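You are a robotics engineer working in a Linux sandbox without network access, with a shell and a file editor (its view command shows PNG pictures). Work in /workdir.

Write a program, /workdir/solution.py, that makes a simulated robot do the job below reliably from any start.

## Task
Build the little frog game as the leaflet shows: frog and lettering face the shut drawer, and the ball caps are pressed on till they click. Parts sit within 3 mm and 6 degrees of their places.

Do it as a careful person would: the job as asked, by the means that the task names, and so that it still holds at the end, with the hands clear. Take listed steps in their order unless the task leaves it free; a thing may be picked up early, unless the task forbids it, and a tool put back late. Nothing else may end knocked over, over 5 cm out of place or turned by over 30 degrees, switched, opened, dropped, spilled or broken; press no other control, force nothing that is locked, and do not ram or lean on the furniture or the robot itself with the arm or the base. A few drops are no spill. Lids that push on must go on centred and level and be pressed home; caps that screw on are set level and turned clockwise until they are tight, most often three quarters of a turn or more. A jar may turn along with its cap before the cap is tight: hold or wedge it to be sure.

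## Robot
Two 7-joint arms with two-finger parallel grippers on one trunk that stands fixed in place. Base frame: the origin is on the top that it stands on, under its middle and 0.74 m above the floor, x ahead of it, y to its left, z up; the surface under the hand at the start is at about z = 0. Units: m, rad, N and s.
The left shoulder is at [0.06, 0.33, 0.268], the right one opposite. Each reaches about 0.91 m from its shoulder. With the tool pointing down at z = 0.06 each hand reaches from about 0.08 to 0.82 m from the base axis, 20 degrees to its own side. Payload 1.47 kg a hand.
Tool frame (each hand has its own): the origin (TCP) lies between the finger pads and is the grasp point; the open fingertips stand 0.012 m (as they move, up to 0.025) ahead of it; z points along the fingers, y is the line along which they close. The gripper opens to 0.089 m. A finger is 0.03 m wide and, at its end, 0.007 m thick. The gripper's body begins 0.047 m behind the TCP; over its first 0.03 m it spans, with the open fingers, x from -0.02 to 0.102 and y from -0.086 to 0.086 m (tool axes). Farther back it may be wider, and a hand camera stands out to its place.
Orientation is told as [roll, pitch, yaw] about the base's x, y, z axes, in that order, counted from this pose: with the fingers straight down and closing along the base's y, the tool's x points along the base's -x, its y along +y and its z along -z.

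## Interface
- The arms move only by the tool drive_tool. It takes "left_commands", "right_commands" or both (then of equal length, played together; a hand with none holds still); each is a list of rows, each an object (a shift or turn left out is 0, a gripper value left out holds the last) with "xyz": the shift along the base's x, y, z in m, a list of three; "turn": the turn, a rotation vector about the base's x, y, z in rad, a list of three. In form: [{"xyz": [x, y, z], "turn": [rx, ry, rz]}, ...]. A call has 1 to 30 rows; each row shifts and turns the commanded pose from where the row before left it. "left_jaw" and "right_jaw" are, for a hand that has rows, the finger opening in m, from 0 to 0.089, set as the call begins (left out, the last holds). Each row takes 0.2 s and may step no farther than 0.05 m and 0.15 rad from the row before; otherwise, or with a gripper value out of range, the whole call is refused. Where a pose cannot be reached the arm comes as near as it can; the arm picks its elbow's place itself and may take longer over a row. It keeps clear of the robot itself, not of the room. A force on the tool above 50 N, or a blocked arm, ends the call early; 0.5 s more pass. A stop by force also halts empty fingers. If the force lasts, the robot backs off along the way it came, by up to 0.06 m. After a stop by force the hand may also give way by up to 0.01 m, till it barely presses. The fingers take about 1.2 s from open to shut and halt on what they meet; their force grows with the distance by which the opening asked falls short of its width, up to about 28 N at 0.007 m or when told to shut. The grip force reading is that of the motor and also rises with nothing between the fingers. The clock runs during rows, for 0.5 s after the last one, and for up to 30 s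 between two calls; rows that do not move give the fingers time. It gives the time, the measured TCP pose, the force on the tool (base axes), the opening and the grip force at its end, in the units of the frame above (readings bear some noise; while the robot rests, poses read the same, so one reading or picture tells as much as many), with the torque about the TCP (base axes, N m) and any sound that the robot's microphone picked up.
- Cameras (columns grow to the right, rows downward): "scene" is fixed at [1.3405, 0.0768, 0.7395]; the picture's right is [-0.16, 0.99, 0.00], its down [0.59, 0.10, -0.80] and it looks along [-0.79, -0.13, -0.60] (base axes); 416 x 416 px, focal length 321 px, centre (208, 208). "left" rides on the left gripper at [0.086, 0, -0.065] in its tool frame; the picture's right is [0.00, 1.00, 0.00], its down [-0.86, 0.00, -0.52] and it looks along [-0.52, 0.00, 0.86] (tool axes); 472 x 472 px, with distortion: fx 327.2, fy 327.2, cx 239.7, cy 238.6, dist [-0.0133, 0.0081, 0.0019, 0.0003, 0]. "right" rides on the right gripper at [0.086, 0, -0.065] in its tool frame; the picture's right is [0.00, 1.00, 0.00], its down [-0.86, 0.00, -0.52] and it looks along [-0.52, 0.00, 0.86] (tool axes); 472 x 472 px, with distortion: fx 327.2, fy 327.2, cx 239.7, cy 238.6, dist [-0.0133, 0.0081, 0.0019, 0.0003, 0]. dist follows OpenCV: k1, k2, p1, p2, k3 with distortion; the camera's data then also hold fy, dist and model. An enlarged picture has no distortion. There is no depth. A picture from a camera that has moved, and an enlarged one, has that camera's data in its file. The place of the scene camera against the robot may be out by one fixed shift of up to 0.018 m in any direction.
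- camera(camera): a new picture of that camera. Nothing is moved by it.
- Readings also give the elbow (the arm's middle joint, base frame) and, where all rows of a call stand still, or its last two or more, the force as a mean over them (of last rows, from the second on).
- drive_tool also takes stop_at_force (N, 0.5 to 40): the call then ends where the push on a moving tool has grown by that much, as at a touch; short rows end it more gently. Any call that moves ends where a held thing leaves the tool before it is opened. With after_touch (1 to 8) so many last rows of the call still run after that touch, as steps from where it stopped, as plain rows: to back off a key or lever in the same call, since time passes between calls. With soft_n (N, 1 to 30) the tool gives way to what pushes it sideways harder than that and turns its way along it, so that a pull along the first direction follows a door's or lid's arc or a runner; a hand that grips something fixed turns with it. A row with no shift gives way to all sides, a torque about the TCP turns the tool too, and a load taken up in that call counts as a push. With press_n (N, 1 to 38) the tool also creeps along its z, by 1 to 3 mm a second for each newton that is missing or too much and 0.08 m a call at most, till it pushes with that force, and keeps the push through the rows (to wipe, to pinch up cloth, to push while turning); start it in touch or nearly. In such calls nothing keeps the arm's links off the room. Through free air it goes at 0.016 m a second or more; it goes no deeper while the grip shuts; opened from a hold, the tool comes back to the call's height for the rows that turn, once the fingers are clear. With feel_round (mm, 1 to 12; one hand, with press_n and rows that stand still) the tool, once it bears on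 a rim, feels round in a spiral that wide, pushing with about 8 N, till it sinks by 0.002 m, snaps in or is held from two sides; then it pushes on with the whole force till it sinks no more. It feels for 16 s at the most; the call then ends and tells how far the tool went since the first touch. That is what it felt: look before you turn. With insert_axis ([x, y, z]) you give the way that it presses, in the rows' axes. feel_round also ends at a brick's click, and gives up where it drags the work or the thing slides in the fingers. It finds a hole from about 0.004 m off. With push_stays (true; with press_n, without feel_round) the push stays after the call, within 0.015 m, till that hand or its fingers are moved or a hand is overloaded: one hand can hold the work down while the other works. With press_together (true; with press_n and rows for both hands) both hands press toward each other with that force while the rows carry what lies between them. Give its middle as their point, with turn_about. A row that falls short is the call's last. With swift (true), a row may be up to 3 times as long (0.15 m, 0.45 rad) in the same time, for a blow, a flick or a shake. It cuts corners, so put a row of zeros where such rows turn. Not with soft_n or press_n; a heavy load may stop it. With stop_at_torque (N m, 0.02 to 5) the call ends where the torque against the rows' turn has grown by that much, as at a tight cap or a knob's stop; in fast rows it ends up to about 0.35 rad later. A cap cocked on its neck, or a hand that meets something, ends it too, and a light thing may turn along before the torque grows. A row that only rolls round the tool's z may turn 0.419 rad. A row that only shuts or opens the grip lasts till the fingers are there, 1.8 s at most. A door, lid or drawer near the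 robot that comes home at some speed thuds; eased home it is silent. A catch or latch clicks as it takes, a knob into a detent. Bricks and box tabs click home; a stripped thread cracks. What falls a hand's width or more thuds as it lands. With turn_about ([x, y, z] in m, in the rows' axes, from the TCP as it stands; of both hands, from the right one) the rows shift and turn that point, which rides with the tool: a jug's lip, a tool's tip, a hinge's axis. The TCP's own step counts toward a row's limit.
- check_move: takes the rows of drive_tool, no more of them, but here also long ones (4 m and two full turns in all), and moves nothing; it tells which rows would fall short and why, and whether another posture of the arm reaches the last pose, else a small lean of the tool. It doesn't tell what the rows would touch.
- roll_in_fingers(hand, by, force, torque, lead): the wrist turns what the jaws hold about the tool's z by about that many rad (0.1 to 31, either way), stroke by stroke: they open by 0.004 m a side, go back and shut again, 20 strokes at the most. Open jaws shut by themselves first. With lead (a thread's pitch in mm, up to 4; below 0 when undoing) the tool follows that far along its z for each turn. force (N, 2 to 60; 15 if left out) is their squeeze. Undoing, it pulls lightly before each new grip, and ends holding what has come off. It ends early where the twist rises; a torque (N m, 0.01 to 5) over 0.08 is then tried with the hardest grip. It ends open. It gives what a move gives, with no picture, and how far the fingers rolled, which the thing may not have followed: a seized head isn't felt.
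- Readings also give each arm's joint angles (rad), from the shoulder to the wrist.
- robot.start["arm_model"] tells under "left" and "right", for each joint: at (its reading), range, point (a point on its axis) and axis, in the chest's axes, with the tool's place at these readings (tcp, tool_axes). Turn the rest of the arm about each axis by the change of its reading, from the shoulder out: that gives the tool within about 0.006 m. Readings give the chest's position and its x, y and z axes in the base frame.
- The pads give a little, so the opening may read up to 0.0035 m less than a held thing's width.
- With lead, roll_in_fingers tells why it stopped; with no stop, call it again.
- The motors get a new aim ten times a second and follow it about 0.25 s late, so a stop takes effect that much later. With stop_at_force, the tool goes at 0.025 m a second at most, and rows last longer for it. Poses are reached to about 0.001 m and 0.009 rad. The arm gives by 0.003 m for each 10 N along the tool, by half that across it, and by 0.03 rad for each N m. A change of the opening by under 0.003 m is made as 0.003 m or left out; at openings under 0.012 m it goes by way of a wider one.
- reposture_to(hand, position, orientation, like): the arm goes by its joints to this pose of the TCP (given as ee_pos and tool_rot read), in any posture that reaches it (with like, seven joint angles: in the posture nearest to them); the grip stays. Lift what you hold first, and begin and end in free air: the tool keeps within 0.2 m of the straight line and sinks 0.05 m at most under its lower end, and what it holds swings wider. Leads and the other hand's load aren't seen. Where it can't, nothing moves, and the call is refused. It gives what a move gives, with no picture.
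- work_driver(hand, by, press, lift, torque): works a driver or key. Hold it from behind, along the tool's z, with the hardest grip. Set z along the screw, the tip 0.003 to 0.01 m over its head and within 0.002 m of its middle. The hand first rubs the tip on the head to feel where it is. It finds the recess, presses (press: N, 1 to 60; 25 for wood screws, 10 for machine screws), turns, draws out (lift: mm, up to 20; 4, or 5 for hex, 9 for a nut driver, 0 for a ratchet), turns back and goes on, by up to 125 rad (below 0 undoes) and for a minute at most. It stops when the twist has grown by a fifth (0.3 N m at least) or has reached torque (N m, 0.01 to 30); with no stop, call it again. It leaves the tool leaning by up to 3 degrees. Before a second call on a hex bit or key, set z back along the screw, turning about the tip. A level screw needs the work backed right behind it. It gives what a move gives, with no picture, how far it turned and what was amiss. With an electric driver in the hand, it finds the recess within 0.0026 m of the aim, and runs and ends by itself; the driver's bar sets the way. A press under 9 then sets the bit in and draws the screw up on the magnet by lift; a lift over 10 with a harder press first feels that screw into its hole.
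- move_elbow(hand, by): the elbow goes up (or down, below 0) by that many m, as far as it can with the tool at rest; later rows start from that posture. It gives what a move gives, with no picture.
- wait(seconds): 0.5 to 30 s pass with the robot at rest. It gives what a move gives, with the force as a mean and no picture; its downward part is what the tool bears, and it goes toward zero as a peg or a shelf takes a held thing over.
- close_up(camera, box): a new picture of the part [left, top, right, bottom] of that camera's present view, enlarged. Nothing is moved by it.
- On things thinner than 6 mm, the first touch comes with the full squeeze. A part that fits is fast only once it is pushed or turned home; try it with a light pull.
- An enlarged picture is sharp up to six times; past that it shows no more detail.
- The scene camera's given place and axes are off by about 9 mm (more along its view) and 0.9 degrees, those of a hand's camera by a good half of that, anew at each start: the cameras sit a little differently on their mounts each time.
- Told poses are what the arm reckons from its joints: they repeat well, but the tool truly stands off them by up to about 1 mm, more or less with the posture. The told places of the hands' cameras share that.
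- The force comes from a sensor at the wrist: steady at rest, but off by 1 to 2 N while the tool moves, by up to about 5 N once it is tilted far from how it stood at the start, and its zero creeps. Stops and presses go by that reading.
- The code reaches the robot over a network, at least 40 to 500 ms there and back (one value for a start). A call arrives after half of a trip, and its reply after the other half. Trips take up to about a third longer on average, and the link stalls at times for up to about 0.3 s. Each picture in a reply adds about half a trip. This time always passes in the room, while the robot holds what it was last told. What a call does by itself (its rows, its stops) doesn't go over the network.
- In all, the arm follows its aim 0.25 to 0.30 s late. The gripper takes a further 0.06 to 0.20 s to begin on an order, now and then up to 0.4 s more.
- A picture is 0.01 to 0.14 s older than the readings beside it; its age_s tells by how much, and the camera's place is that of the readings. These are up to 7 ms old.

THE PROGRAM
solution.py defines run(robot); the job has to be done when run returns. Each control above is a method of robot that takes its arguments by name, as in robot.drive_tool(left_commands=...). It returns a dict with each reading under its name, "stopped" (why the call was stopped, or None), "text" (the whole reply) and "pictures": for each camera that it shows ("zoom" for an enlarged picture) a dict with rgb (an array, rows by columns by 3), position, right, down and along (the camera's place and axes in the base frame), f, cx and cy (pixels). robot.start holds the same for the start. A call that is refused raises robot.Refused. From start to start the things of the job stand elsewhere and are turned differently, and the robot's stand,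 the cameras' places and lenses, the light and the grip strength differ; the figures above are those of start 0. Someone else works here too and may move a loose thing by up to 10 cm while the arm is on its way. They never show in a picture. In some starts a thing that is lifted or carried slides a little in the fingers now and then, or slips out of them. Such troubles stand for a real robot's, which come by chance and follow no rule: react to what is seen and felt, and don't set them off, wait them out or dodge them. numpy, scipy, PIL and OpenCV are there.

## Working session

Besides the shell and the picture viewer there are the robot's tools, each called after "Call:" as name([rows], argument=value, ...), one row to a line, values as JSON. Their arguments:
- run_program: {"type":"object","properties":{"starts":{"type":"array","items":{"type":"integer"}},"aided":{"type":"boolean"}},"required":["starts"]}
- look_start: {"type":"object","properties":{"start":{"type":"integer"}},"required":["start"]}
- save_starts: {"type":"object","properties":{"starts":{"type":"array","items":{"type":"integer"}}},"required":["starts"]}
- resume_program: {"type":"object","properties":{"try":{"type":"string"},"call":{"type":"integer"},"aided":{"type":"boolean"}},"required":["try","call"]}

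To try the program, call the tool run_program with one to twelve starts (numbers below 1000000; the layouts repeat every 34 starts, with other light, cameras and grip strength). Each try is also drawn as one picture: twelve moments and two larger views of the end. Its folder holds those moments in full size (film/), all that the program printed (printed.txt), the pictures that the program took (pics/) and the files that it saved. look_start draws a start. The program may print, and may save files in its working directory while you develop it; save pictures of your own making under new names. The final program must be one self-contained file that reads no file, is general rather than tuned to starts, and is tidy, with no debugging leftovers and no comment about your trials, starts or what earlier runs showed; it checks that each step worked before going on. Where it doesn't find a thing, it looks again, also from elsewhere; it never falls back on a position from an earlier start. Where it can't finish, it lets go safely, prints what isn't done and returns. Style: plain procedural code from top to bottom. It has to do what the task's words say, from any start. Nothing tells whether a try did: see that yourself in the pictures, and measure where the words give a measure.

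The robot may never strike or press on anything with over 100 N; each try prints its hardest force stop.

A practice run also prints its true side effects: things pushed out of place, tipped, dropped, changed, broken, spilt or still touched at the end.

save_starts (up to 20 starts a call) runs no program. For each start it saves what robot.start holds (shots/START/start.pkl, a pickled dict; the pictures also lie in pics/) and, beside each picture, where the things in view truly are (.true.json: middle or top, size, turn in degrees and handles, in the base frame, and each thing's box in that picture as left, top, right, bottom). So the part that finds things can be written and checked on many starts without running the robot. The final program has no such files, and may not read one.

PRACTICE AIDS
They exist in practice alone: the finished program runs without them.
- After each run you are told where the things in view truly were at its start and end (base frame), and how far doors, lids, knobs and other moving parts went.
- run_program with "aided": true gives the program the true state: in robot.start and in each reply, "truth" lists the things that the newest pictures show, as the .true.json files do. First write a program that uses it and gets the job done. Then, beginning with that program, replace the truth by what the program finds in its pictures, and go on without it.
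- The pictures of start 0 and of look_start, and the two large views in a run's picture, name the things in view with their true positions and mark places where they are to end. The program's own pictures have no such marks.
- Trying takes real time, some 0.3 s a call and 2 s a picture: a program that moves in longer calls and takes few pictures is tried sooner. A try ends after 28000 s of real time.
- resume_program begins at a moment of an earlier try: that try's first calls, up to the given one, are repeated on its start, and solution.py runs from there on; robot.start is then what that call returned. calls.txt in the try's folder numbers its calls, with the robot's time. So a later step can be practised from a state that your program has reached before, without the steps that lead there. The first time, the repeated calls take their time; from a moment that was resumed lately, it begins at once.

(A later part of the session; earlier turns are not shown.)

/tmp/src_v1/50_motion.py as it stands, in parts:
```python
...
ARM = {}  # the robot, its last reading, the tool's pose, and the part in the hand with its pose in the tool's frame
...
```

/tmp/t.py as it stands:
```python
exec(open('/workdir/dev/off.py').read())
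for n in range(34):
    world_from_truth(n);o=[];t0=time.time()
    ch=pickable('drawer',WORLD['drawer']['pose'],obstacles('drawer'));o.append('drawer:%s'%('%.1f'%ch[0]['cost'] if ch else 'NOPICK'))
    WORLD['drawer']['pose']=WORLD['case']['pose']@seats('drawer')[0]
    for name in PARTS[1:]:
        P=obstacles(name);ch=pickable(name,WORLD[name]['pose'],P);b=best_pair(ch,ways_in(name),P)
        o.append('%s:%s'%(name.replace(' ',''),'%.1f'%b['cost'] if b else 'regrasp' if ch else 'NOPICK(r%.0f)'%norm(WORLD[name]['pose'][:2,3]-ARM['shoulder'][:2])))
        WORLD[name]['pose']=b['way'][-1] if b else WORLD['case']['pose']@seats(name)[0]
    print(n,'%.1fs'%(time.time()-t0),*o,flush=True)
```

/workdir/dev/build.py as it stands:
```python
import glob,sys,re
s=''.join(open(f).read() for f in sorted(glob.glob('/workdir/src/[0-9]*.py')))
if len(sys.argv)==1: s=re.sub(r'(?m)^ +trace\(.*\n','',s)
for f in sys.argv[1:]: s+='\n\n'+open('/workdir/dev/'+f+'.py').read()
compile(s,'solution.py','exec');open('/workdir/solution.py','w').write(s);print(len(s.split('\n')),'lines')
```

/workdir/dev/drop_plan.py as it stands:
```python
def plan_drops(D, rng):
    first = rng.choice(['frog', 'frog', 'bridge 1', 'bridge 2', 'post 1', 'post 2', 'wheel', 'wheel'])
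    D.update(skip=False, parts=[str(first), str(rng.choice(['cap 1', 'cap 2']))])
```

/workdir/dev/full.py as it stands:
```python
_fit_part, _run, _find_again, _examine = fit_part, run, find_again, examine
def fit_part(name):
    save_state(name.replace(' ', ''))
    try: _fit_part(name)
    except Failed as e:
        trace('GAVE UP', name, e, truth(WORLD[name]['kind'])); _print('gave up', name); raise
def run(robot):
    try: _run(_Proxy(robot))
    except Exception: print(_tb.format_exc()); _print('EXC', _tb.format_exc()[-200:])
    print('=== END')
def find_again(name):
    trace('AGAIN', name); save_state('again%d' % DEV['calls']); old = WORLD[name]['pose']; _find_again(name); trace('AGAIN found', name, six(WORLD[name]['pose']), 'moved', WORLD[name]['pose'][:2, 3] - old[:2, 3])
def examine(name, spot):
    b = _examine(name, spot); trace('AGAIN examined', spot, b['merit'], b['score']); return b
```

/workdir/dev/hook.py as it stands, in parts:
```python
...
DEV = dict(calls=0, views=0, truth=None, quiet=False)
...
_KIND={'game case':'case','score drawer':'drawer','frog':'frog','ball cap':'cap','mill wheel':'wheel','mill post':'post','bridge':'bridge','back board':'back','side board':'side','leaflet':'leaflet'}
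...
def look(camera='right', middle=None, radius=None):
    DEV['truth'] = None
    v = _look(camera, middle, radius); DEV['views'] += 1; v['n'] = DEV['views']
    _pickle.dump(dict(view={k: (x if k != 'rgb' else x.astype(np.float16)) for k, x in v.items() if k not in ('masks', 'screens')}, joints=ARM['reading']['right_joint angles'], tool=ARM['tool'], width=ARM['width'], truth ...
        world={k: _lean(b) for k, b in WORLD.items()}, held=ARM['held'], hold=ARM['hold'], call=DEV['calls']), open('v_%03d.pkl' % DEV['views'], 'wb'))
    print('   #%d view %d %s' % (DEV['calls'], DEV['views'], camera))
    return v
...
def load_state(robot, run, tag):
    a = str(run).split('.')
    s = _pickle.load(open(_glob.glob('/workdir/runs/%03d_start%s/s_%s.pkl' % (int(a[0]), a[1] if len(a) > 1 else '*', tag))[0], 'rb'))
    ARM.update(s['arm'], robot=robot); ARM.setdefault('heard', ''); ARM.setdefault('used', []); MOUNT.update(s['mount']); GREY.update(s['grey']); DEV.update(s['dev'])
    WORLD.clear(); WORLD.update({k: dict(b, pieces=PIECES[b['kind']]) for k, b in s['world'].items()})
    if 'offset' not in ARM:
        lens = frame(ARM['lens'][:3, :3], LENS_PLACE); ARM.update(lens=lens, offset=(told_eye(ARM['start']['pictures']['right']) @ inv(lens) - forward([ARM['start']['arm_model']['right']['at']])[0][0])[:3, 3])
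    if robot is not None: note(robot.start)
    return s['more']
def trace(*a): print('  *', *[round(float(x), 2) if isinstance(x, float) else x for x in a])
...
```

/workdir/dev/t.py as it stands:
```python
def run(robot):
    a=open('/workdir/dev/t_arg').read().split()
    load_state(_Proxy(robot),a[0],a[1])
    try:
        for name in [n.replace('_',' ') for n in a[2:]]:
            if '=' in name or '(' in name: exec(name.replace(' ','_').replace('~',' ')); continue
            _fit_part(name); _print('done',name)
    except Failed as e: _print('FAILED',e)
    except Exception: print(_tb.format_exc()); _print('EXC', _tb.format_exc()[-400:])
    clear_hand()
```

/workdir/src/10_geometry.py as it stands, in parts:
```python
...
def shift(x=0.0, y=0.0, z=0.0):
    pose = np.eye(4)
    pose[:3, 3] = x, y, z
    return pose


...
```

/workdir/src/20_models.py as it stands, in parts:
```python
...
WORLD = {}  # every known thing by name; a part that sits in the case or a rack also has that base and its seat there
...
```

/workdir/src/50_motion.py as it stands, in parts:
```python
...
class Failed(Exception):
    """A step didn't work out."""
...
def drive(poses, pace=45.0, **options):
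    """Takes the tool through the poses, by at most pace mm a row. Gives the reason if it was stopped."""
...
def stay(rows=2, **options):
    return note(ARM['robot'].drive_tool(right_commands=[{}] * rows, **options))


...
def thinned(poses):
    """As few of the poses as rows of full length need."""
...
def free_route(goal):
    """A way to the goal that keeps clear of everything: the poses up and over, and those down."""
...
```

```bash
cd /workdir; cat src/80_handling.py
```

```text
# ---------------------------------------------------------------- picking up and putting down

# How freely a fit may move each of these, from hardly to far: (reach, leeway).
BASE_TRIALS = [(3, (1.5, 1.5, 0.4, 0.002, 0.002, 0.008)), (8, (5, 5, 0.5, 0.002, 0.002, 0.03)), (25, on_table(25))]
HOLD_TRIALS = [(3, (0.5, 0.3, 0.4, 0.004, 0.01, 0.004)), (8, (4, 0.5, 4, 0.01, 0.15, 0.01)), (20, (10, 0.5, 10, 0.02, 0.4, 0.02))]
SEAT_TRIALS = [(4, (1, 1, 0.2, 0.004, 0.004, 0.015)), (8, (4, 4, 4, 0.1, 0.1, 0.1))]


def base_fit(name, views, trials, least=30):
    """The case or a rack as the views show it, or None if they don't show that many points of its outline."""
    pose = flat(*WORLD[name]['pose'][:2, 3], yaw_of(WORLD[name]['pose']))
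    if name == 'case':
        body = best_fit(body_of(name, pose), views, others_than(name), trials)
    else:
        body = best_fit(filled(name, pose), views, others_than(name, *contents(name)), trials)
    trace('refit', name, views[0]['camera'], body['score'], sum(m['total'] for m in body['matches']), six(inv(pose) @ body['pose']))
    return body if body['score'] > 0.5 and sum(len(match['points']) for match in body['matches']) > least else None


def refit(name, views, trials=BASE_TRIALS[:2]):
    """Corrects the pose of the case or a rack, and so of all that is in it; tells whether it is seen there."""
    body = base_fit(name, views, trials)
    if body:
        move_base(name, body['pose'])
    return bool(body)


def confirm(name):
    """Looks at a thing from where the hand is and corrects its pose. Gives the name of what isn't seen there, if any."""
    body = WORLD[name]
    if name == 'case':
        return None if refit(name, [look()]) else name
    if body.get('base') or body['kind'] in BOARDS:
        views, base = [look()], body['base']
        base_seen = not base or refit(base, views)
        found = best_fit(body, views, others_than(name), SEAT_TRIALS[:1])
        trace('confirm', name, found['score'], six(inv(body['pose']) @ found['pose']))
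        if found['score'] < (0.4 if base_seen else 0.65):
            return base if base == 'case' and not base_seen else name
        body.update(pose=found['pose'], seat=base and inv(WORLD[base]['pose']) @ found['pose'])
        return None
    middle, radius = extent(body)
    ends = turned([centred(body)], (0, 180) if body['kind'] == 'cap' else (0,))  # from afar, a cap's two ends look alike
    starts = turned(ends, (0, -12, 12, -24, 24, -36, 36))
    found = locate(body['kind'], [look('right', middle, radius + 25)], others_than(name), middle, 20, starts)
    trace('confirm', name, found['merit'], found['score'], six(inv(body['pose']) @ found['pose']))
    if found['merit'] < 0.6:
        return name
    body['pose'] = found['pose']
    return None


def apart(first, second):
    """How far the same thing at two poses lies from itself, at the most."""
    return norm(corners_of(first) - corners_of(second), axis=1).max()


def approach(name, choose):
    """Brings the open hand round a thing, with the grasp that choose gives for where it lies.

    A thing that can't be made out from the hand's last stop is trusted once a search has found it at the same place.
    """
    trusted = False
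    for _ in range(6):
        grasp = choose()
        if not grasp:
            return None
        trace('grasp', name, grasp['cost'], six(grasp['tool']), grasp['jaw'], grasp.get('swings'))
        ARM['used'].append((name, grasp['tool']))
        planned = dict(WORLD[name])
        travel(planned['pose'] @ grasp['tool'] @ shift(z=-STAND_OFF), grasp['jaw'])
        lost = confirm(name)
        if lost and not trusted:
            trusted = stays_put(lost)
        elif apart(planned, WORLD[name]) < 8:
            goal = WORLD[name]['pose'] @ grasp['tool']
            if not drive([goal @ shift(z=15 - STAND_OFF), goal], stop_at_force=5) and at(goal):
                return grasp
            drive([goal @ shift(z=-STAND_OFF)])
    raise Failed(f'the hand could not get at the {name}')


def flat_in_pads(hold, grasp):
    """The nearest hold that the pads allow: they leave a part free only to slide and turn in their plane."""
    slide = hold @ inv(grasp['hold'])
    return shift(slide[0, 3], 0, slide[2, 3]) @ spin(np.arctan2(slide[0, 2], slide[0, 0]) * Y_AXIS) @ grasp['hold']


def take(name, choose):
    """Grips a thing; gives the grasp, or None if there is none."""
    for _ in range(4):
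        grasp = approach(name, choose)
        if not grasp:
            return None
        set_jaw(0)
        if grasp.get('rough') and ARM['width'] > 8:
            grasp.update(span=ARM['width'], width=ARM['width'])
        if grasp['width'] - 3.5 < ARM['width'] < grasp['span'] + 3.5:
            off = inv(ARM['tool']) @ WORLD[name]['pose'] @ grasp['tool']
            ARM.update(held=name, hold=flat_in_pads(off @ grasp['hold'], grasp), grasp=dict(grasp, taken=ARM['tool']), heard='')
            WORLD[name]['base'] = None
            return grasp
        let_go(grasp['jaw'], STAND_OFF)
    shun(name)
    raise Failed(f'the {name} could not be gripped')


def let_go(width, back=55):
    if ARM['held']:
        move_base(ARM['held'], held_body()['pose'])
        ARM['held'] = None
    set_jaw(width)
    drive([ARM['tool'] @ shift(z=-back)], pace=15, stop_at_force=15)


def check_grip():
    if abs(ARM['width'] - ARM['grasp']['width']) > 0.5 * ARM['grasp']['width'] or 'left the tool' in (ARM['reading']['stopped'] or ''):
        raise Failed(f"the {ARM['held']} slipped from the fingers")


def lift():
    """Lifts the held part off; a board that was pinched at a slant swings into line as it rises."""
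    top = corners_of(WORLD[ARM['held']])[:, 2].max()
    drive([raised(ARM['tool'], top + 10) if ARM['grasp'].get('swings') else shift(z=25) @ ARM['tool']], stop_at_force=15)
    check_grip()


def measure_hold(views, trials=HOLD_TRIALS, enough=0.55):
    """Finds the held part, which may have slid or turned between the pads; short of a good enough fit, it searches widely.

    Tells whether the part is seen.
    """
    ARM['hold'] = flat_in_pads(ARM['hold'], ARM['grasp'])
    part, others, tool = held_body(), others_than(), ARM['tool']
    views = [dict(view, screens=view['screens'][:-1]) for view in views]
    best = best_fit(part, views, others, trials, tool, 0.15)
    trace('hold', len(views), best['score'], six(inv(tool) @ best['pose'] @ inv(part['pose']) @ tool))
    if best['score'] < enough:
        pads = tool @ shift(z=finger_tip(ARM['width']) - 12)
        slides = [pads @ shift(x, 0, z) @ spin(turn * Y_AXIS) @ inv(pads)
                  for x, z in ((0, 0), (-9, 0), (9, 0), (0, 9)) for turn in np.linspace(-0.6, 0.6, 9)]
        slid = max((fit(dict(part, pose=slide @ part['pose']), views, others, *HOLD_TRIALS[1], tool, 0.15) for slide in slides),
                   key=lambda found: found['score'])
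        trace('hold wide', slid['score'], six(inv(tool) @ slid['pose'] @ inv(part['pose']) @ tool))
        best = slid if slid['score'] > best['score'] + 0.15 else best
    if best['score'] > 0.35:
        ARM['hold'] = inv(tool) @ best['pose']
    return best['score'] > 0.35


def inspect_hold():
    """Shows the held part to the scene camera, which then sees any slide that the hand's camera can't.

    A cap is shown between the fingers, since they hide it from the side; all else is shown broadside.
    """
    turns = (30, -30, 0, 150, -150) if WORLD[ARM['held']]['kind'] == 'cap' else (90, -90, 60, -60, 120, -120)
    place = WORLD['case']['pose'][:3, 3]
    sight = told_eye(ARM['start']['pictures']['scene'])[:3, 3] - place
    poses = [raised(upright(*place, np.arctan2(sight[1], sight[0]) + turn * DEG), 130) for turn in turns]
    points, boxes = obstacles(), moving_boxes()
    for pose in [shift(z=rise) @ pose for rise in (0, 40, 80, 120) for pose in poses]:
        _, room, chain = (each[0] for each in postures([pose]))
        if room > 0.05 and gap_at(points, pose, chain, boxes, 30) > 25:
            travel(pose)
            break
    middle, radius = extent(held_body())
    if not measure_hold([look(), look('scene', middle, radius + 40)], enough=0.85):
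        raise Failed(f"the {ARM['held']} isn't seen in the hand")


def views_at(base):
    """Views of the held part at the case or rack that it is to go in, lined up with that, and whether that is seen there."""
    own = look()
    middle, radius = extent(held_body())
    seen = ARM['held'] != 'drawer' and refit(base, [own])
    if seen:
        scene = look('scene', middle - [0, 0, 25], radius + 60)
        found = base_fit(base, [scene], [(4, (2, 2, 0.01, 1e-4, 1e-4, 1e-4))], 8)
    else:
        scene = look('scene', extent(WORLD[base])[0], 1.7 * extent(WORLD[base])[1])
        found = base_fit(base, [scene], BASE_TRIALS)
        if found and base == 'case' and apart(body_of(base, found['pose']), WORLD[base]) > 2:
            move_base(base, found['pose'])
    if found:
        scene['centre'] = scene['centre'] + project(scene, carry(found['pose'] @ inv(WORLD[base]['pose']), middle)) - project(scene, middle)
    return [own, scene], bool(seen or found) or base != 'case'


def follow(way, beyond, force):
    """Moves the held part slowly along a straight way and a little beyond, till it meets something."""
    ahead = unit(way[-1][:3, 3] - way[0][:3, 3])
    drive([pose @ inv(ARM['hold']) for pose in (shift(*ahead * 5) @ way[0], shift(*ahead * beyond) @ way[-1])], 2.5, stop_at_force=force)
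    check_grip()
    trace('follow', six(inv(way[-1]) @ held_body()['pose']))


def shortfall(way):
    """How far the held part stands before the end of a way."""
    return (way[-1] - held_body()['pose'])[:3, 3] @ unit(way[-1][:3, 3] - way[0][:3, 3])


def present_grasp():
    return dict(ARM['grasp'], hold=ARM['hold'], reserve=-0.06)


def hover(name, base, inspected):
    """Brings the held part to the start of its way in, as measured there. Gives that way.

    The cameras may see the part badly there, so a seeming slide is checked in the open.
    """
    trusted = False
    for _ in range(6):
        pair = best_pair([present_grasp()], ways_in(name, base), obstacles())
        if not pair:
            raise Failed(f'the {name} has no way in as it is held')
        planned = WORLD[base]['pose']
        travel(pair['way'][0] @ inv(ARM['hold']))
        views, seen = views_at(base)
        if not seen and not trusted:
            trusted = stays_put(base)
            continue
        before = held_body()
        seen = measure_hold(views, *((HOLD_TRIALS[:1], 0) if inspected else ()))
        if not seen and name == 'drawer':
            raise Failed("the drawer isn't seen in the hand")
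        way = [WORLD[base]['pose'] @ inv(planned) @ pose for pose in pair['way']]
        if not inspected and name != 'drawer' and (not seen or apart(before, held_body()) > 4):
            inspect_hold()
            inspected = True
        elif apart(held_body(), dict(before, pose=way[0])) < 9:
            return way
    raise Failed(f'the {name} could not be lined up')


def press_cap(way, may_feel):
    """Presses the held cap on to its pin, for which it may first feel round; tells whether it clicked."""
    down = [0, 0, -1]
    if may_feel and 3 < shortfall(way) < 12 and 'snap' not in ARM['heard']:
        stay(2, press_n=18, feel_round=5, insert_axis=down)
    for force in (12, 20, 28, 38):
        if 'snap' not in ARM['heard'] and abs(shortfall(way)) < 3.5 and norm((way[-1] - held_body()['pose'])[:2, 3]) < 7:
            stay(8, press_n=force, insert_axis=down)
            check_grip()
    trace('pressed', shortfall(way), ARM['heard'])
    return 'snap' in ARM['heard']


NUDGES = [(0, 0), (0, 0), (-1.5, 0), (1.5, 0), (0, -1.5), (0, 1.5), (0, 0), (-1.8, -1.8), (1.8, 1.8), (-1.8, 1.8), (1.8, -1.8)]


def put_in(name, base='case'):
    """Lowers or slides the held part in and lets go; where it catches, it is measured and lined up anew."""
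    kind = WORLD[name]['kind']
    for attempt, (x, y) in enumerate(NUDGES[1:] if kind == 'drawer' else NUDGES):
        inspected = attempt in (1, 6) and kind != 'drawer'
        if inspected:
            inspect_hold()
        way = hover(name, base, inspected)
        nudge = shift(*WORLD[base]['pose'][:3, :3] @ ((y, 0, x) if kind == 'drawer' else (x, y, 0)))
        follow([nudge @ pose for pose in way], *((0, 4) if kind == 'drawer' else (3, 5)))
        seat = inv(WORLD[base]['pose']) @ way[-1]
        drop = min(abs(seat[2, 3] - place[2, 3]) for place in seats(name, base))
        seat = shift(0, -shortfall(way) * (kind == 'drawer'), -drop) @ seat
        if kind == 'drawer':
            went_in = seat[1, 3] > -245
        elif kind == 'cap':
            went_in = press_cap(way, attempt > 0)
        else:
            went_in = shortfall(way) < (9 if base == 'board rack' else min(3, 6.5 - drop))
        if went_in:
            let_go(ARM['grasp']['width'] + 8)
            WORLD[name].update(base=base, seat=seat, pose=WORLD[base]['pose'] @ seat, pressed=True)
            return
        stay(1)
        drive([way[0] @ inv(ARM['hold'])], pace=15, stop_at_force=20)
        check_grip()
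    raise Failed(f'the {name} would not go in')


def set_down(pose):
    """Lays the held part on the table."""
    name, way = ARM['held'], way_down(pose)[0][1]
    travel(way[0] @ inv(ARM['hold']))
    measure_hold([look()])
    follow(way, 3, 3)
    let_go(ARM['grasp']['jaw'])
    WORLD[name]['pose'] = shift(*extent(WORLD[name])[0][:2]) @ centred(dict(WORLD[name], pose=pose))
    if name == 'frog' and pose[2, 2] < 0.99:
        find_again(name)


def put_back():
    """Sets the held part down where it was taken from; the table straightens it if it has turned between the pads."""
    tool = ARM['grasp']['taken']
    measure_hold([look()])
    travel(shift(z=20 - lowest(tool, *moving_boxes())) @ tool)
    drive([tool], 2.5, stop_at_force=8)
    ARM['hold'] = inv(ARM['tool']) @ WORLD[ARM['held']]['pose']
    let_go(ARM['grasp']['jaw'])


def rack_pair(name, choices):
    """The best of the grasps for putting a part back into its rack, if it has one.

    A board that stands there already is stood more upright, or else turned round.
    """
    body, points = WORLD[name], obstacles(name)
    ways = ways_in(name, body['rack']) if 'rack' in body else []
    rises = [poses[0][2, 2] - body['pose'][2, 2] if body['base'] else 1 for _, poses in ways]
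    better = [way for way, rise in zip(ways, rises) if rise > 0.5]
    about = [way for way, rise in zip(ways, rises) if abs(rise) < 0.2 and way[1][0][:3, 1] @ body['pose'][:3, 1] < 0]
    return best_pair(choices, better, points) or best_pair(choices, about if body['kind'] in BOARDS else [], points)


def drag(name):
    """Draws a part that the fingers can't get round toward more room, with their tips on its top."""
    def choose():
        points = obstacles(name)
        choices = pickable(name, WORLD[name]['pose'], points, touches(WORLD[name]), 300)
        return best_pair([dict(touch, jaw=0) for touch in choices], ways_out(name), points)

    touch = approach(name, choose)
    if not touch:
        shun(name)
        raise Failed(f'there is no way to move the {name}')
    move, push = touch['way'][-1] @ inv(touch['way'][0]), dict(press_n=max(1, 5 + ARM['force'][2]), insert_axis=[0, 0, -1])
    trace('drag', move[:3, 3])
    stay(6, **push)
    drive([move @ ARM['tool']], 2.5, stop_at_force=12, **push)
    let_go(0)
    WORLD[name]['pose'] = move @ WORLD[name]['pose']
    find_again(name)


def move_aside(name, kept_free):
    """Puts a part back into its rack, or else lays it down at a handy place."""
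    def choose():
        body, points = WORLD[name], obstacles(name)
        choices = pickable(name, body['pose'], points, edge_grasps(body['kind']) if body['kind'] in BOARDS else None)
        pair = rack_pair(name, choices)
        if pair or body['kind'] in BOARDS:
            return pair and dict(pair, racked=True)
        pose = place_aside(name, choices, kept_free)
        if pose is not None:
            return best_pair(choices, way_down(pose), points)
        return next(iter(pickable(name, body['pose'], points, rough_grasps(body), 40)), None)

    grasp = take(name, choose)
    if not grasp:
        return drag(name)
    lift()
    if grasp.get('swings'):
        inspect_hold()
    if grasp.get('racked'):
        put_in(name, WORLD[name]['rack'])
    elif grasp.get('rough'):
        lay_anywhere(kept_free)
        find_again(name)
    else:
        set_down(grasp['way'][-1])


def lay_anywhere(kept_free=None):
    """Lowers what the hand holds on to a free place of the table, whichever way up it is, and lets go."""
    name = ARM['held']
    places = free_spots(name, corners_of(WORLD['case']) if kept_free is None else kept_free)
    if not places:
        return put_back()
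    tool = upright(*places[0], 0, azimuth(places[0]) + PI)
    travel(shift(z=35 - lowest(tool, *moving_boxes())) @ tool)
    drive([shift(z=finger_tip(ARM['width']) + 2) @ tool], 2.5, stop_at_force=3)
    let_go(min(89, ARM['width'] + 14))
    WORLD[name]['lost'] = True


def free_hand():
    """After a mishap: puts away what the hand still holds, or looks for what has fallen out of it."""
    name = ARM['held']
    set_jaw(0)
    if name == 'case':
        let_go(ARM['grasp']['jaw'])
    elif ARM['width'] < 2.5:
        WORLD[name].update(pose=held_body()['pose'], lost=True, pressed='snap' in ARM['heard'])
        ARM['held'] = None
        find_again(name)
    elif name == 'drawer':
        put_back()
    elif ARM['grasp'].get('stubborn') and WORLD[name]['kind'] not in BOARDS:
        lay_anywhere()
    else:
        ARM['grasp']['stubborn'] = True
        inspect_hold()
        if rack_pair(name, [present_grasp()]):
            return put_in(name, WORLD[name]['rack'])
        pose = None if WORLD[name]['kind'] in BOARDS else place_aside(name, [present_grasp()], corners_of(WORLD['case']))
        if pose is None:
            raise Failed(f'there is no place for the {name}')
        set_down(pose)
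```

```bash
cd /workdir; cat src/90_steps.py
```

```text
# ---------------------------------------------------------------- the steps of the leaflet

PATIENCE = 2000  # seconds that one step may take


def check_case():
    """Measures the case anew from above."""
    for _ in visits(lookout(WORLD['case']['pose'][:3, 3], turn) for turn in (140, 220, 60)):
        if refit('case', [look()], BASE_TRIALS[2:]) and not confirm('case'):
            return calibrate_scene()
        find_again('case')
    raise Failed('the case could not be measured')


def walk_case(path):
    start = path[0]
    grasp = take('case', lambda: walking_grasp(path) if apart(WORLD['case'], body_of('case', start)) < 12 else None)
    if grasp:
        post = inv(grasp['hold'])[:3, 3]
        drive([pose @ inv(ARM['hold']) for pose in strokes_along(grasp['path'], post)], stop_at_force=22)
        let_go(grasp['jaw'])
    check_case()


def clear_lane():
    """Moves small parts and the case till the drawer has a free way in."""
    for _ in range(16):
        path, in_way = plan_lane()
        trace('lane', len(path), six(inv(path[0]) @ path[-1]), in_way)
        if not in_way and len(path) == 1:
            return
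        for name in in_way:
            move_aside(name, swept_area(path))
        if len(path) > 1:
            walk_case(path[:14])
        else:
            check_case()
    raise Failed('the way for the drawer could not be cleared')


def fetch(name):
    """Picks a part up so that it can go in; where no grasp allows that, it is first put down at a better place."""
    for _ in range(4):
        if name == 'drawer':
            clear_lane()
        if take(name, lambda: grasp_for(name, ways_in(name))):
            return lift()
        move_aside(name, corners_of(WORLD['case']))
    raise Failed(f'no grasp was found for the {name}')


def knob_grasp(way):
    return grasp_for('drawer', [(0, [WORLD['drawer']['pose']] + way)], options=grasps(PINCHES['knob']))


def shut_drawer():
    """Eases the drawer shut, with the open fingers against its front on both sides of the knob."""
    grasp = approach('drawer', lambda: knob_grasp([WORLD['case']['pose'] @ seats('drawer')[0]]))
    if not grasp:
        raise Failed("the drawer's front is out of reach")
    shut = WORLD['case']['pose'] @ seats('drawer')[0]
    drive([shut @ shift(y=-6) @ inv(grasp['hold'])], 3, stop_at_force=5)
    drive([shut @ shift(y=12) @ inv(grasp['hold'])], 1, stop_at_force=3)
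    trace('shut', six(inv(shut) @ ARM['tool'] @ grasp['hold']))
    back = shift(*-15 * shut[:3, 1]) @ ARM['tool']
    drive([back, back @ shift(z=-STAND_OFF)], 15)
    WORLD['drawer'].update(seat=seats('drawer')[0], pose=shut)


def open_drawer():
    """Draws the drawer right out by its knob and sets it on the table; where it catches, it is eased to and fro."""
    def way_out():
        return [WORLD['case']['pose'] @ shift(0, -305 - HOVER, height) for height in (FLOOR, 0)]

    for name in lying_in(carry(WORLD['case']['pose'], LANE), 16):
        move_aside(name, carry(WORLD['case']['pose'], LANE))
    if not take('drawer', lambda: knob_grasp(way_out())):
        raise Failed("the drawer's knob is out of reach")
    out, down = (pose @ inv(ARM['hold']) for pose in way_out())
    for force in (4, 4, 6, 6, 9, 9):
        if not drive([out], 2.5, stop_at_force=force):
            drive([down], 2.5, stop_at_force=4)
            break
        check_grip()
        drive([shift(*12 * WORLD['case']['pose'][:3, 1]) @ ARM['tool']], 2.5, stop_at_force=4)
    let_go(ARM['grasp']['jaw'])
    check_case()
    note_base('drawer')
    if WORLD['drawer']['base']:
        shut_drawer()
        raise Failed('the drawer is jammed')
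    find_again('drawer')


def at_seat(name):
    """Whether a part, as last seen, is in its place in the case."""
    body, case = WORLD[name], WORLD['case']['pose']
    return any(norm(body['pose'][:3, 3] - (case @ seat)[:3, 3]) < 2.6 and norm(turn_between(body['pose'], case @ seat)) < 9 * DEG
               for seat in seats(name))


LEAST_SCORE = {'bridge': 0.28}  # seen from above, the glossy sides of a bridge look grey


def seen_near_seat(name, views, trials):
    """Corrects the pose of a part in the case; tells whether the views show it."""
    body = WORLD[name]
    found = best_fit(body, views, others_than(name), trials, WORLD['case']['pose'])
    trace('seat', name, len(views), found['score'], sum(m['total'] for m in found['matches']), six(inv(body['pose']) @ found['pose']))
    seen = found['score'] > LEAST_SCORE.get(body['kind'], 0.5)
    if seen:
        body.update(pose=found['pose'], seat=inv(WORLD['case']['pose']) @ found['pose'])
    return seen


def check_seat(name, views):
    """Makes sure that a part sits in its place, with a closer look where the views leave a doubt."""
    body, planned = WORLD[name], WORLD[name]['seat']
    if seen_near_seat(name, views, SEAT_TRIALS[:1]) and at_seat(name):
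        return
    trace('DOUBT', name)
    body.update(seat=planned, pose=WORLD['case']['pose'] @ planned)
    middle, radius = extent(body)
    views = close_views(middle, radius + 70)
    if not refit('case', views[:-1] or views):
        check_case()
    trials = SEAT_TRIALS + [(40, (2, 40, 0.5, 0.004, 0.004, 0.02))] * (name == 'drawer')
    if not seen_near_seat(name, views, trials):
        find_again(name)
    note_base(name)
    if not at_seat(name):
        raise Failed(f"the {name} isn't in its place")


def note_base(name):
    """Counts a part as being in the case, or not, by where it was last seen. A cap counts only once it was pressed on."""
    body = WORLD[name]
    seat = inv(WORLD['case']['pose']) @ body['pose']
    if name == 'drawer':
        inside = abs(seat[0, 3]) < 6 and -260 < seat[1, 3] < -100 and abs(yaw_of(seat)) < 0.1
    else:
        inside = at_seat(name) and (body['kind'] != 'cap' or body.get('pressed'))
    body.update(base='case' if inside else None, seat=seat, pressed=inside)


def fell_through(name):
    """Whether a part may have gone through a hole of the deck: it was seen down there, or isn't seen anywhere."""
    body = WORLD[name]
    corners = carry(inv(WORLD['case']['pose']), corners_of(body))
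    sunk = abs(corners.mean(0)[:2]).max() < 100 and corners[:, 2].max() < DECK + 6
    return body['kind'] in ('cap', 'post') and (body.get('searches') == 1 if body.get('lost') else sunk)


def take_stock(name):
    """Frees the hand and makes sure of where a part is. The drawer is taken out for one that may lie in it."""
    body = WORLD[name]
    if ARM['held']:
        free_hand()
    if WORLD['drawer'].get('base') and fell_through(name):
        body['searches'] = 2
        open_drawer()
        body.update(lost=True, pose=shift(*extent(WORLD['drawer'])[0]))
    if body.get('lost'):
        find_again(name)
    if not body.get('base'):
        note_base(name)


def fit_part(name):
    """Does one step of the leaflet; after any mishap it takes stock and tries again."""
    body, trouble = WORLD[name], None
    ARM['deadline'] = ARM['reading']['time_s'] + PATIENCE
    for _ in range(12):
        if body.get('searches', 0) > 2:
            break
        try:
            take_stock(name)
            if body['base'] != 'case':
                fetch(name)
                put_in(name)
            if name == 'drawer' and not at_seat(name):
                shut_drawer()
            views = [look()]
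            refit('case', views)
            return check_seat(name, views)
        except (Failed, ARM['robot'].Refused) as mishap:
            trace('TROUBLE', mishap)
            trouble = mishap
    raise GivenUp(trouble)


def inspect_game():
    """Looks the finished game over; gives the parts that aren't in their places."""
    ARM['deadline'] = np.inf
    views = close_views(*extent(WORLD['case']))
    refit('case', views[:-1] or views)
    amiss = []
    for name in PARTS:
        try:
            check_seat(name, views)
        except Failed:
            amiss.append(name)
    return amiss


def clear_hand():
    """Lets go of anything that is still held, and takes the hand up and away."""
    ARM['deadline'] = np.inf
    for release in (free_hand, lay_anywhere, put_back):
        if ARM['held']:
            with contextlib.suppress(Failed, ARM['robot'].Refused):
                release()
    with contextlib.suppress(Failed, ARM['robot'].Refused):
        travel(raised(ARM['tool'], 300))


def run(robot):
    begin(robot)
    to_do = list(PARTS)
    try:
        survey()
        for _ in range(3):
            while to_do:
                fit_part(to_do[0])
                to_do.pop(0)
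            to_do = inspect_game()
            if not to_do:
                break
    except (Failed, GivenUp, robot.Refused) as trouble:
        print(f'Stopped: {trouble}.')
    clear_hand()
    undone = [name for name in PARTS if name in to_do or not at_seat(name)]
    print('Not done: ' + ', '.join(undone) + '.' if undone else 'The game is built.')
```

```bash
cd /workdir; cat src/50_motion.py
```

```text
# ---------------------------------------------------------------- moving

class Failed(Exception):
    """A step didn't work out."""


class GivenUp(Exception):
    """A step isn't worth another try."""


ARM = {}  # the robot, its last reading, the tool's pose, and the part in the hand with its pose in the tool's frame
DOWN = spin(PI * Y_AXIS)
LENS_PLACE = (86.3, 0, -64.7)  # of the hand's camera, in the tool's frame; the tool's readings have a steady offset from it
CRUISE = 215.0  # what is carried this high passes over everything but the leaflet


def note(reading):
    axes = Rotation.from_euler('xyz', reading['right_tool_rot']).as_matrix() @ DOWN[:3, :3]
    ARM.update(reading=reading, tool=frame(axes, 1000 * np.array(reading['right_ee_pos']) + ARM['offset']),
               width=1000 * reading['right_width'], force=np.array(reading['right_force']))
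    ARM['heard'] += reading.get('heard') or ''
    return reading['stopped']


def forward(joints, side='right'):
    """Tool poses for rows of joint angles, with the direction of each joint's axis and a point on it."""
    model = ARM['start']['arm_model'][side]
    poses = np.tile(shift(*1000 * np.array(ARM['start']['chest position'])), (len(joints), 1, 1))
    axes, points = [], []
    for axis, point, angles in zip(unit(np.array(model['axis'])), 1000 * np.array(model['point']), (np.array(joints) - model['at']).T):
        axes.append(poses[:, :3, :3] @ axis)
        points.append(poses[:, :3, :3] @ point + poses[:, :3, 3])
        cross = np.cross(np.eye(3), axis)
        step = np.tile(np.eye(4), (len(joints), 1, 1))
        step[:, :3, :3] += np.multiply.outer(np.sin(angles), cross) + np.multiply.outer(1 - np.cos(angles), cross @ cross)
        step[:, :3, 3] = point - step[:, :3, :3] @ point
        poses = poses @ step
    return poses @ frame(np.transpose(model['tool_axes']), 1000 * np.array(model['tcp'])), np.stack(axes, 1), np.stack(points, 1)


def postures(poses):
    """For each of the tool poses: the joint angles with the elbow up, their room to the limits, and the joints' places."""
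    poses = np.array(poses)
    joints = np.tile([0, 0.2, 0, 1.5, 0, 1.3, 0], (len(poses), 1))
    joints[:, 0] = np.arctan2(*(poses[:, :2, 3] - ARM['shoulder'][:2]).T[::-1])
    roll = forward(joints)[0][:, :3, :3].transpose(0, 2, 1) @ poses[:, :3, :3]
    joints[:, 6] = np.arctan2(roll[:, 1, 0] - roll[:, 0, 1], roll[:, 0, 0] + roll[:, 1, 1])
    for _ in range(14):
        now, axes, points = forward(joints)
        turn = now[:, :3, :3].transpose(0, 2, 1), poses[:, :3, :3].transpose(0, 2, 1)
        error = np.c_[(poses - now)[:, :3, 3] / 300, np.cross(*turn).sum(1) / 2]
        slopes = np.concatenate([np.cross(axes, now[:, None, :3, 3] - points) / 300, axes], 2)
        slopes[:, 2] = 0
        step = (slopes @ np.linalg.solve(slopes.transpose(0, 2, 1) @ slopes + 1e-4 * np.eye(6), error[..., None]))[..., 0]
        joints += step / np.maximum(1, 2 * abs(step).max(1, keepdims=True))
    joints[:, 6] = (joints[:, 6] + PI) % (2 * PI) - PI
    low, high = np.array(ARM['start']['arm_model']['right']['range']).T
    low = np.maximum(low + 0.08, [-9, -9, -9, 0.68, -2.2, 0.2, -9])
    high = np.minimum(high - 0.08, [9, 9, 9, 9, 2.2, 2.4, 9])
    room = np.minimum(joints - low, high - joints).min(1)
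    return joints, np.where(norm(error, axis=1) < 0.002, room, -1), points


def others_than(*names):
    """The things whose places are known, less these and what the hand holds."""
    return [body for name, body in WORLD.items() if name not in names and name != ARM['held'] and not body.get('lost')]


def obstacles(*left_out):
    """Points on all other things, the highest first."""
    points = np.vstack([carry(body['pose'], SKINS[body['kind']]) for body in others_than(*left_out)])
    return points[np.argsort(-points[:, 2])]


def above(points, height):
    return points[:bisect.bisect(points, -height, key=lambda point: -point[2])]


def box_gap(points, pose, low, high, limit):
    """The least distance from the points to any of the boxes, counted up to the limit."""
    local = (points - pose[:3, 3]) @ pose[:3, :3]
    for axis in (1, 0, 2):
        local = local[(local[:, axis] > low[:, axis].min() - limit) & (local[:, axis] < high[:, axis].max() + limit)]
    local = local[:, None]
    return np.sqrt((np.maximum(np.maximum(low - local, local - high), 0) ** 2).sum(2).min(initial=limit ** 2))


def arm_gap(points, chain):
    """The least distance from the arm's links to the points."""
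    chain = np.vstack([(chain[0] + chain[3]) / 2, chain[[3, 4, 6]]])
    points = above(points, chain[:, 2].min() - 80)[::3]
    points = points[norm(points[:, :2] - ARM['shoulder'][:2], axis=1) > 70]
    gaps = [norm(points - a - np.outer(np.clip((points - a) @ (b - a) / norm(b - a) ** 2, 0, 1), b - a), axis=1).min(initial=999)
            for a, b in zip(chain, chain[1:])]
    return min(*gaps, *chain[:, 2]) - 58


def gap_at(points, pose, chain, boxes, limit):
    """The gap that the boxes at this pose and the arm keep from the points, counted up to the limit."""
    return min(box_gap(above(points, lowest(pose, *boxes) - limit), pose, *boxes, limit), arm_gap(points, chain))


def moving_boxes():
    """The boxes of the hand, and one round what it holds."""
    low, high = hand_boxes(ARM['width'])
    if ARM['held']:
        corners = corners_of(dict(WORLD[ARM['held']], pose=ARM['hold']))
        low, high = np.vstack([low, corners.min(0)]), np.vstack([high, corners.max(0)])
    return low, high


def lowest(poses, low, high):
    """The height of the lowest corner of the boxes, at each of the poses."""
    ups = np.array(poses)[..., 2, None, :3]
    return np.minimum(ups * low, ups * high).sum(-1).min(-1) + np.array(poses)[..., 2, 3]


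def drive(poses, pace=45.0, **options):
    """Takes the tool through the poses, by at most pace mm a row. Gives the reason if it was stopped."""
    rows, last = [], ARM['tool']
    for pose in poses:
        move, turn = pose[:3, 3] - last[:3, 3], turn_between(last, pose)
        count = int(max(norm(move), norm(turn) * 320) / pace) + 1
        rows += [dict(xyz=(move / count / 1000).tolist(), turn=(turn / count).tolist())] * count
        last = pose
    for first in range(0, len(rows), 30):
        if note(ARM['robot'].drive_tool(right_commands=rows[first:first + 30], **options)):
            break
    return ARM['reading']['stopped']


def stay(rows=2, **options):
    return note(ARM['robot'].drive_tool(right_commands=[{}] * rows, **options))


def set_jaw(width):
    stay(2, right_jaw=float(np.clip(width, 0, 89)) / 1000)
    for _ in range(4):
        before = ARM['width']
        stay(1)
        if abs(ARM['width'] - before) < 0.3:
            break


def raised(pose, height):
    """The pose lifted till all of the hand is at that height, and drawn in as far as the arm's reach asks."""
    pose = shift(z=max(0, height - lowest(pose, *moving_boxes()))) @ pose
    inward = unit((ARM['shoulder'] - pose[:3, 3]) * [1, 1, 0])
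    options = [shift(*inward * step) @ pose for step in (0, 15, 30, 50, 75, 100, 140, 180, -30, -60, -100)]
    return options[np.argmax(postures(options)[1] > -0.06)]


def route(stations):
    """For each leg between the stations, the poses along which the joints turn evenly, and the joints' places."""
    joints = postures(stations)[0]
    roll = ARM['reading']['right_joint angles'][6]
    ends = np.where(np.arange(len(joints)) < len(joints) / 2, roll, joints[-1, 6])
    joints[:, 6] += 2 * PI * np.round((ends - joints[:, 6]) / (2 * PI))
    legs = []
    for start, goal, first, last in zip(stations, stations[1:], joints, joints[1:]):
        count = int(max(abs(last - first).max() / 0.06, norm(goal[:3, 3] - start[:3, 3]) / 20)) + 1
        poses, _, chains = forward(np.linspace(first, last, count + 1)[1:])
        line = np.linspace(start[:3, 3], goal[:3, 3], count + 1)[1:]
        straight = slice(0 if norm(goal[:2, 3] - start[:2, 3]) < 190 else 2, 3)
        poses[:, straight, 3] = line[:, straight]
        poses[-1] = goal
        legs.append((list(poses), list(chains)))
    return legs


def thinned(poses):
    """As few of the poses as rows of full length need."""
    kept = [ARM['tool']]
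    for pose, following in zip(poses, poses[1:]):
        if norm(following[:3, 3] - kept[-1][:3, 3]) > 44 or norm(turn_between(kept[-1], following)) > 0.137:
            kept.append(pose)
    return kept[1:] + poses[-1:]


def lowered(poses, points, boxes):
    """The poses of a route, let down as far as there is room, so that a part that slips doesn't fall far."""
    needs = []
    for pose in poses[:-1]:
        options = [shift(z=-depth) @ pose for depth in np.arange(0, max(1, lowest(pose, *boxes) - 40), 20)]
        clear = itertools.takewhile(lambda each: each[1] > -0.06 and gap_at(points, each[0], each[2], boxes, 30) > 27,
                                    zip(options, *postures(options)[1:]))
        needs.append(min((option[2, 3] for option, _, _ in clear), default=pose[2, 3]))
    needs = ndimage.grey_dilation(needs + [poses[-1][2, 3]], structure=np.minimum(0, 50 - 25 * abs(np.arange(-8, 9))), mode='nearest')
    return [shift(z=min(0, need - pose[2, 3])) @ pose for need, pose in zip(needs, poses)]


def free_route(goal):
    """A way to the goal that keeps clear of everything: the poses up and over, and those down."""
    points, boxes, start = obstacles(), moving_boxes(), ARM['tool']
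    near = norm(goal[:2, 3] - start[:2, 3]) < 30 and norm(turn_between(start, goal)) < 0.35
    best = -np.inf, None, None
    for pull, height in [(0, 0)] * int(near) + list(itertools.product((0, 0.5, 0.9), (CRUISE, CRUISE + 50, CRUISE + 100))):
        first, last = raised(start, height), raised(goal, height)
        detour = [raised(shift(*pull * (WORKPLACE - pose[:2, 3])) @ pose, height) for pose in (first, last) if pull]
        legs = route([start, first, *detour, last, goal])
        poses, chains = (sum((leg[k] for leg in legs), []) for k in (0, 1))
        gaps = np.array([gap_at(points, pose, chain, boxes, 30) for pose, chain in zip(poses, chains)])
        ends = np.minimum(*(norm(np.array(poses)[:, :3, 3] - end[:3, 3], axis=1) for end in (start, goal)))
        margin = (gaps - np.clip(ends / 12 - 1, 0.5, 18)).min()
        if margin > best[0] + 2 * bool(pull) and (not pull or postures(detour)[1].min() > -0.06):
            best = margin, poses, len(legs[-1][0])
        if best[0] >= 0:
            break
    margin, poses, down = best
    if margin < -15:
        raise Failed('there is no free way for the hand')
    if ARM['held'] and extent(held_body())[1] < 60:
        poses = lowered(poses, points, boxes)
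    return poses[:-down], poses[-down:]


def travel(goal, jaw=None):
    """Takes the tool through free air to the goal: up, over, and gently down."""
    if ARM['reading']['time_s'] > ARM['deadline']:
        raise GivenUp('a step was tried again and again without success')
    options = {} if jaw is None else dict(right_jaw=jaw / 1000)
    for _ in range(3):
        over, down = free_route(goal)
        stopped = None if all(at(pose) for pose in over) else drive(thinned(over), **options)
        if not stopped and not at(goal):
            straighten()
            stopped = drive(thinned(down), stop_at_force=10, **options)
        if stopped and 'blocked' not in stopped:
            raise Failed(f'the hand was {stopped}')
        straighten()
        if at(goal):
            if jaw is not None and abs(ARM['width'] - jaw) > 2:
                set_jaw(jaw)
            return
    raise Failed('the hand did not arrive')


def at(pose):
    return norm(pose[:3, 3] - ARM['tool'][:3, 3]) < 3 and norm(turn_between(pose, ARM['tool'])) < 0.03


def reposture(side, joints):
    pose = forward([joints], side)[0][0]
    angles = Rotation.from_matrix((pose @ DOWN)[:3, :3]).as_euler('xyz')
    note(ARM['robot'].reposture_to(hand=side, position=(pose[:3, 3] / 1000).tolist(), orientation=angles.tolist(), like=list(joints)))


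def straighten():
    """The elbow wanders off to a side as the arm follows rows; this brings it back."""
    joints, room, chain = (each[0] for each in postures([ARM['tool']]))
    if norm(1000 * np.array(ARM['reading']['right_elbow']) - chain[3]) > 30:
        note(ARM['robot'].move_elbow(hand='right', by=0.3))
    if abs(ARM['reading']['right_joint angles'][2]) > 0.7 and room > 0:
        poses, _, chains = forward(np.linspace(ARM['reading']['right_joint angles'], joints, 8))
        points, boxes = obstacles(), moving_boxes()
        if min(min(gap_at(points, pose, links, boxes, 70), lowest(pose, *boxes)) for pose, links in zip(poses, chains)) > 60:
            with contextlib.suppress(ARM['robot'].Refused):
                reposture('right', joints.tolist())


def park_left_arm():
    for swing in (-0.9, -1.6, -2.3):
        reposture('left', [swing, 0.35, 0, 0.9, 0, 1.5, -1])


def held_body():
    return body_of(WORLD[ARM['held']]['kind'], ARM['tool'] @ ARM['hold'])


def look(camera='right', middle=None, radius=None):
    """A new view, enlarged round a ball if one is given."""
    lens = ARM['start']['pictures'][camera]
    size = len(lens['rgb'])
    centre, half = np.full(2, size / 2), size / 2
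    if middle is not None:
        eye = ARM['tool'] @ ARM['lens'] if camera == 'right' else told_eye(lens)
        spot = carry(inv(eye @ MOUNT[camera]), middle)
        depth = max(spot[2], 1)
        half = np.clip(lens['f'] * radius * norm(spot) / depth ** 2, size / 12, size / 2)
        centre = np.clip([lens['cx'], lens['cy']] + lens['f'] * spot[:2] / depth, half, size - half)
    left, top, side = int(centre[0] - half), int(centre[1] - half), int(2 * half)
    reply = ARM['robot'].close_up(camera=camera, box=[left, top, left + side, top + side])
    picture = reply['pictures']['zoom']
    ARM['heard'] += reply.get('heard') or ''
    if camera == 'right':
        ARM['tool'] = told_eye(picture) @ inv(ARM['lens'])
    screens = [hand_body(ARM['tool'], ARM['width'])]
    if camera == 'scene':
        screens.append(arm_body(forward([ARM['reading']['right_joint angles']])[2][0], ARM['tool']))
    return view_of(picture, camera, screens + ([held_body()] if ARM['held'] else []))


def begin(robot):
    ARM.update(robot=robot, start=robot.start, held=None, hold=None, heard='', used=[], deadline=np.inf)
    poses, _, points = forward([robot.start['arm_model']['right']['at']])
    eye = told_eye(robot.start['pictures']['right'])
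    lens = frame((inv(poses[0]) @ eye)[:3, :3], LENS_PLACE)
    ARM.update(shoulder=points[0, 0], lens=lens, offset=(eye @ inv(lens) - poses[0])[:3, 3])
    note(robot.start)
    WORLD.clear()
    WORLD['robot'] = body_of('robot', np.eye(4))
    for camera in MOUNT:
        MOUNT[camera] = np.eye(4)
        GREY[camera] = table_grey(robot.start['pictures'][camera])
```

```bash
cd /workdir; python - <<'E'
import re
s=open('dev/full.py').read()
s=s.replace("except Failed as e:\n        trace('GAVE UP'","except (Failed, GivenUp) as e:\n        trace('GAVE UP'")
open('dev/full.py','w').write(s)
s=open('dev/hook.py').read()
s=s.replace("ARM.setdefault('heard', '');","ARM.setdefault('heard', ''); ARM.setdefault('deadline', np.inf);")
open('dev/hook.py','w').write(s)
s=open('dev/t.py').read()
s=s.replace("except Failed as e","except (Failed, GivenUp) as e")
open('dev/t.py','w').write(s)
E
cat > dev/drop.py <<'E'
# practice only: lets parts fall early on their way, to try the recovery
DROP = dict(parts=[], skip=False, done=set(), rng=None)
exec(open('/workdir/dev/drop_plan.py').read())
_travel, _fit_part2, _begin = travel, fit_part, begin
def begin(robot):
    _begin(robot); seed = int(abs(robot.start['right_ee_pos'][0]) * 1e6 + robot.start['pictures']['scene']['rgb'].sum()) % 100000
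    DROP['rng'] = np.random.default_rng(seed); plan_drops(DROP, DROP['rng']); trace('DROPS', DROP['parts'])
def tell(name):
    seen = []
    for cam in ('scene', 'right'):
        look(cam); seen += [str((np.array(t['centre']) * 1000).round()) + ' yaw %s tilt %s' % (t['yaw'], t.get('tilt')) for t in DEV['truth'] or [] if _KIND[t['name']] == WORLD[name]['kind']]
    trace('TRUTH', name, sorted(set(seen)))
def travel(goal, jaw=None):
    name = ARM['held']
    if name in DROP['parts'] and name not in DROP['done'] and DROP.get('step') == name:
        DROP['done'].add(name); over, down = free_route(goal); poses = thinned(over + down); k = DROP['rng'].integers(1, max(2, len(poses) // 2 + 1))
        if drive(poses[:k]): raise Failed('stopped before the drop')
        w = min(89, ARM['width'] + 12) / 1000; trace('DROP', name, k, len(poses), ARM['tool'][:3, 3])
        drive([shift(z=1) @ ARM['tool']], right_jaw=w); stay(5); tell(name)
        raise Failed('DROPPED')
    _travel(goal, jaw)
def fit_part(name):
    DROP['step'] = name
    _fit_part2(name)
E
cat dev/drop_plan.py; python dev/build.py hook full
```

```text
def plan_drops(D, rng):
    first = rng.choice(['frog', 'frog', 'bridge 1', 'bridge 2', 'post 1', 'post 2', 'wheel', 'wheel'])
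    D.update(skip=False, parts=[str(first), str(rng.choice(['cap 1', 'cap 2']))])
2346 lines
```

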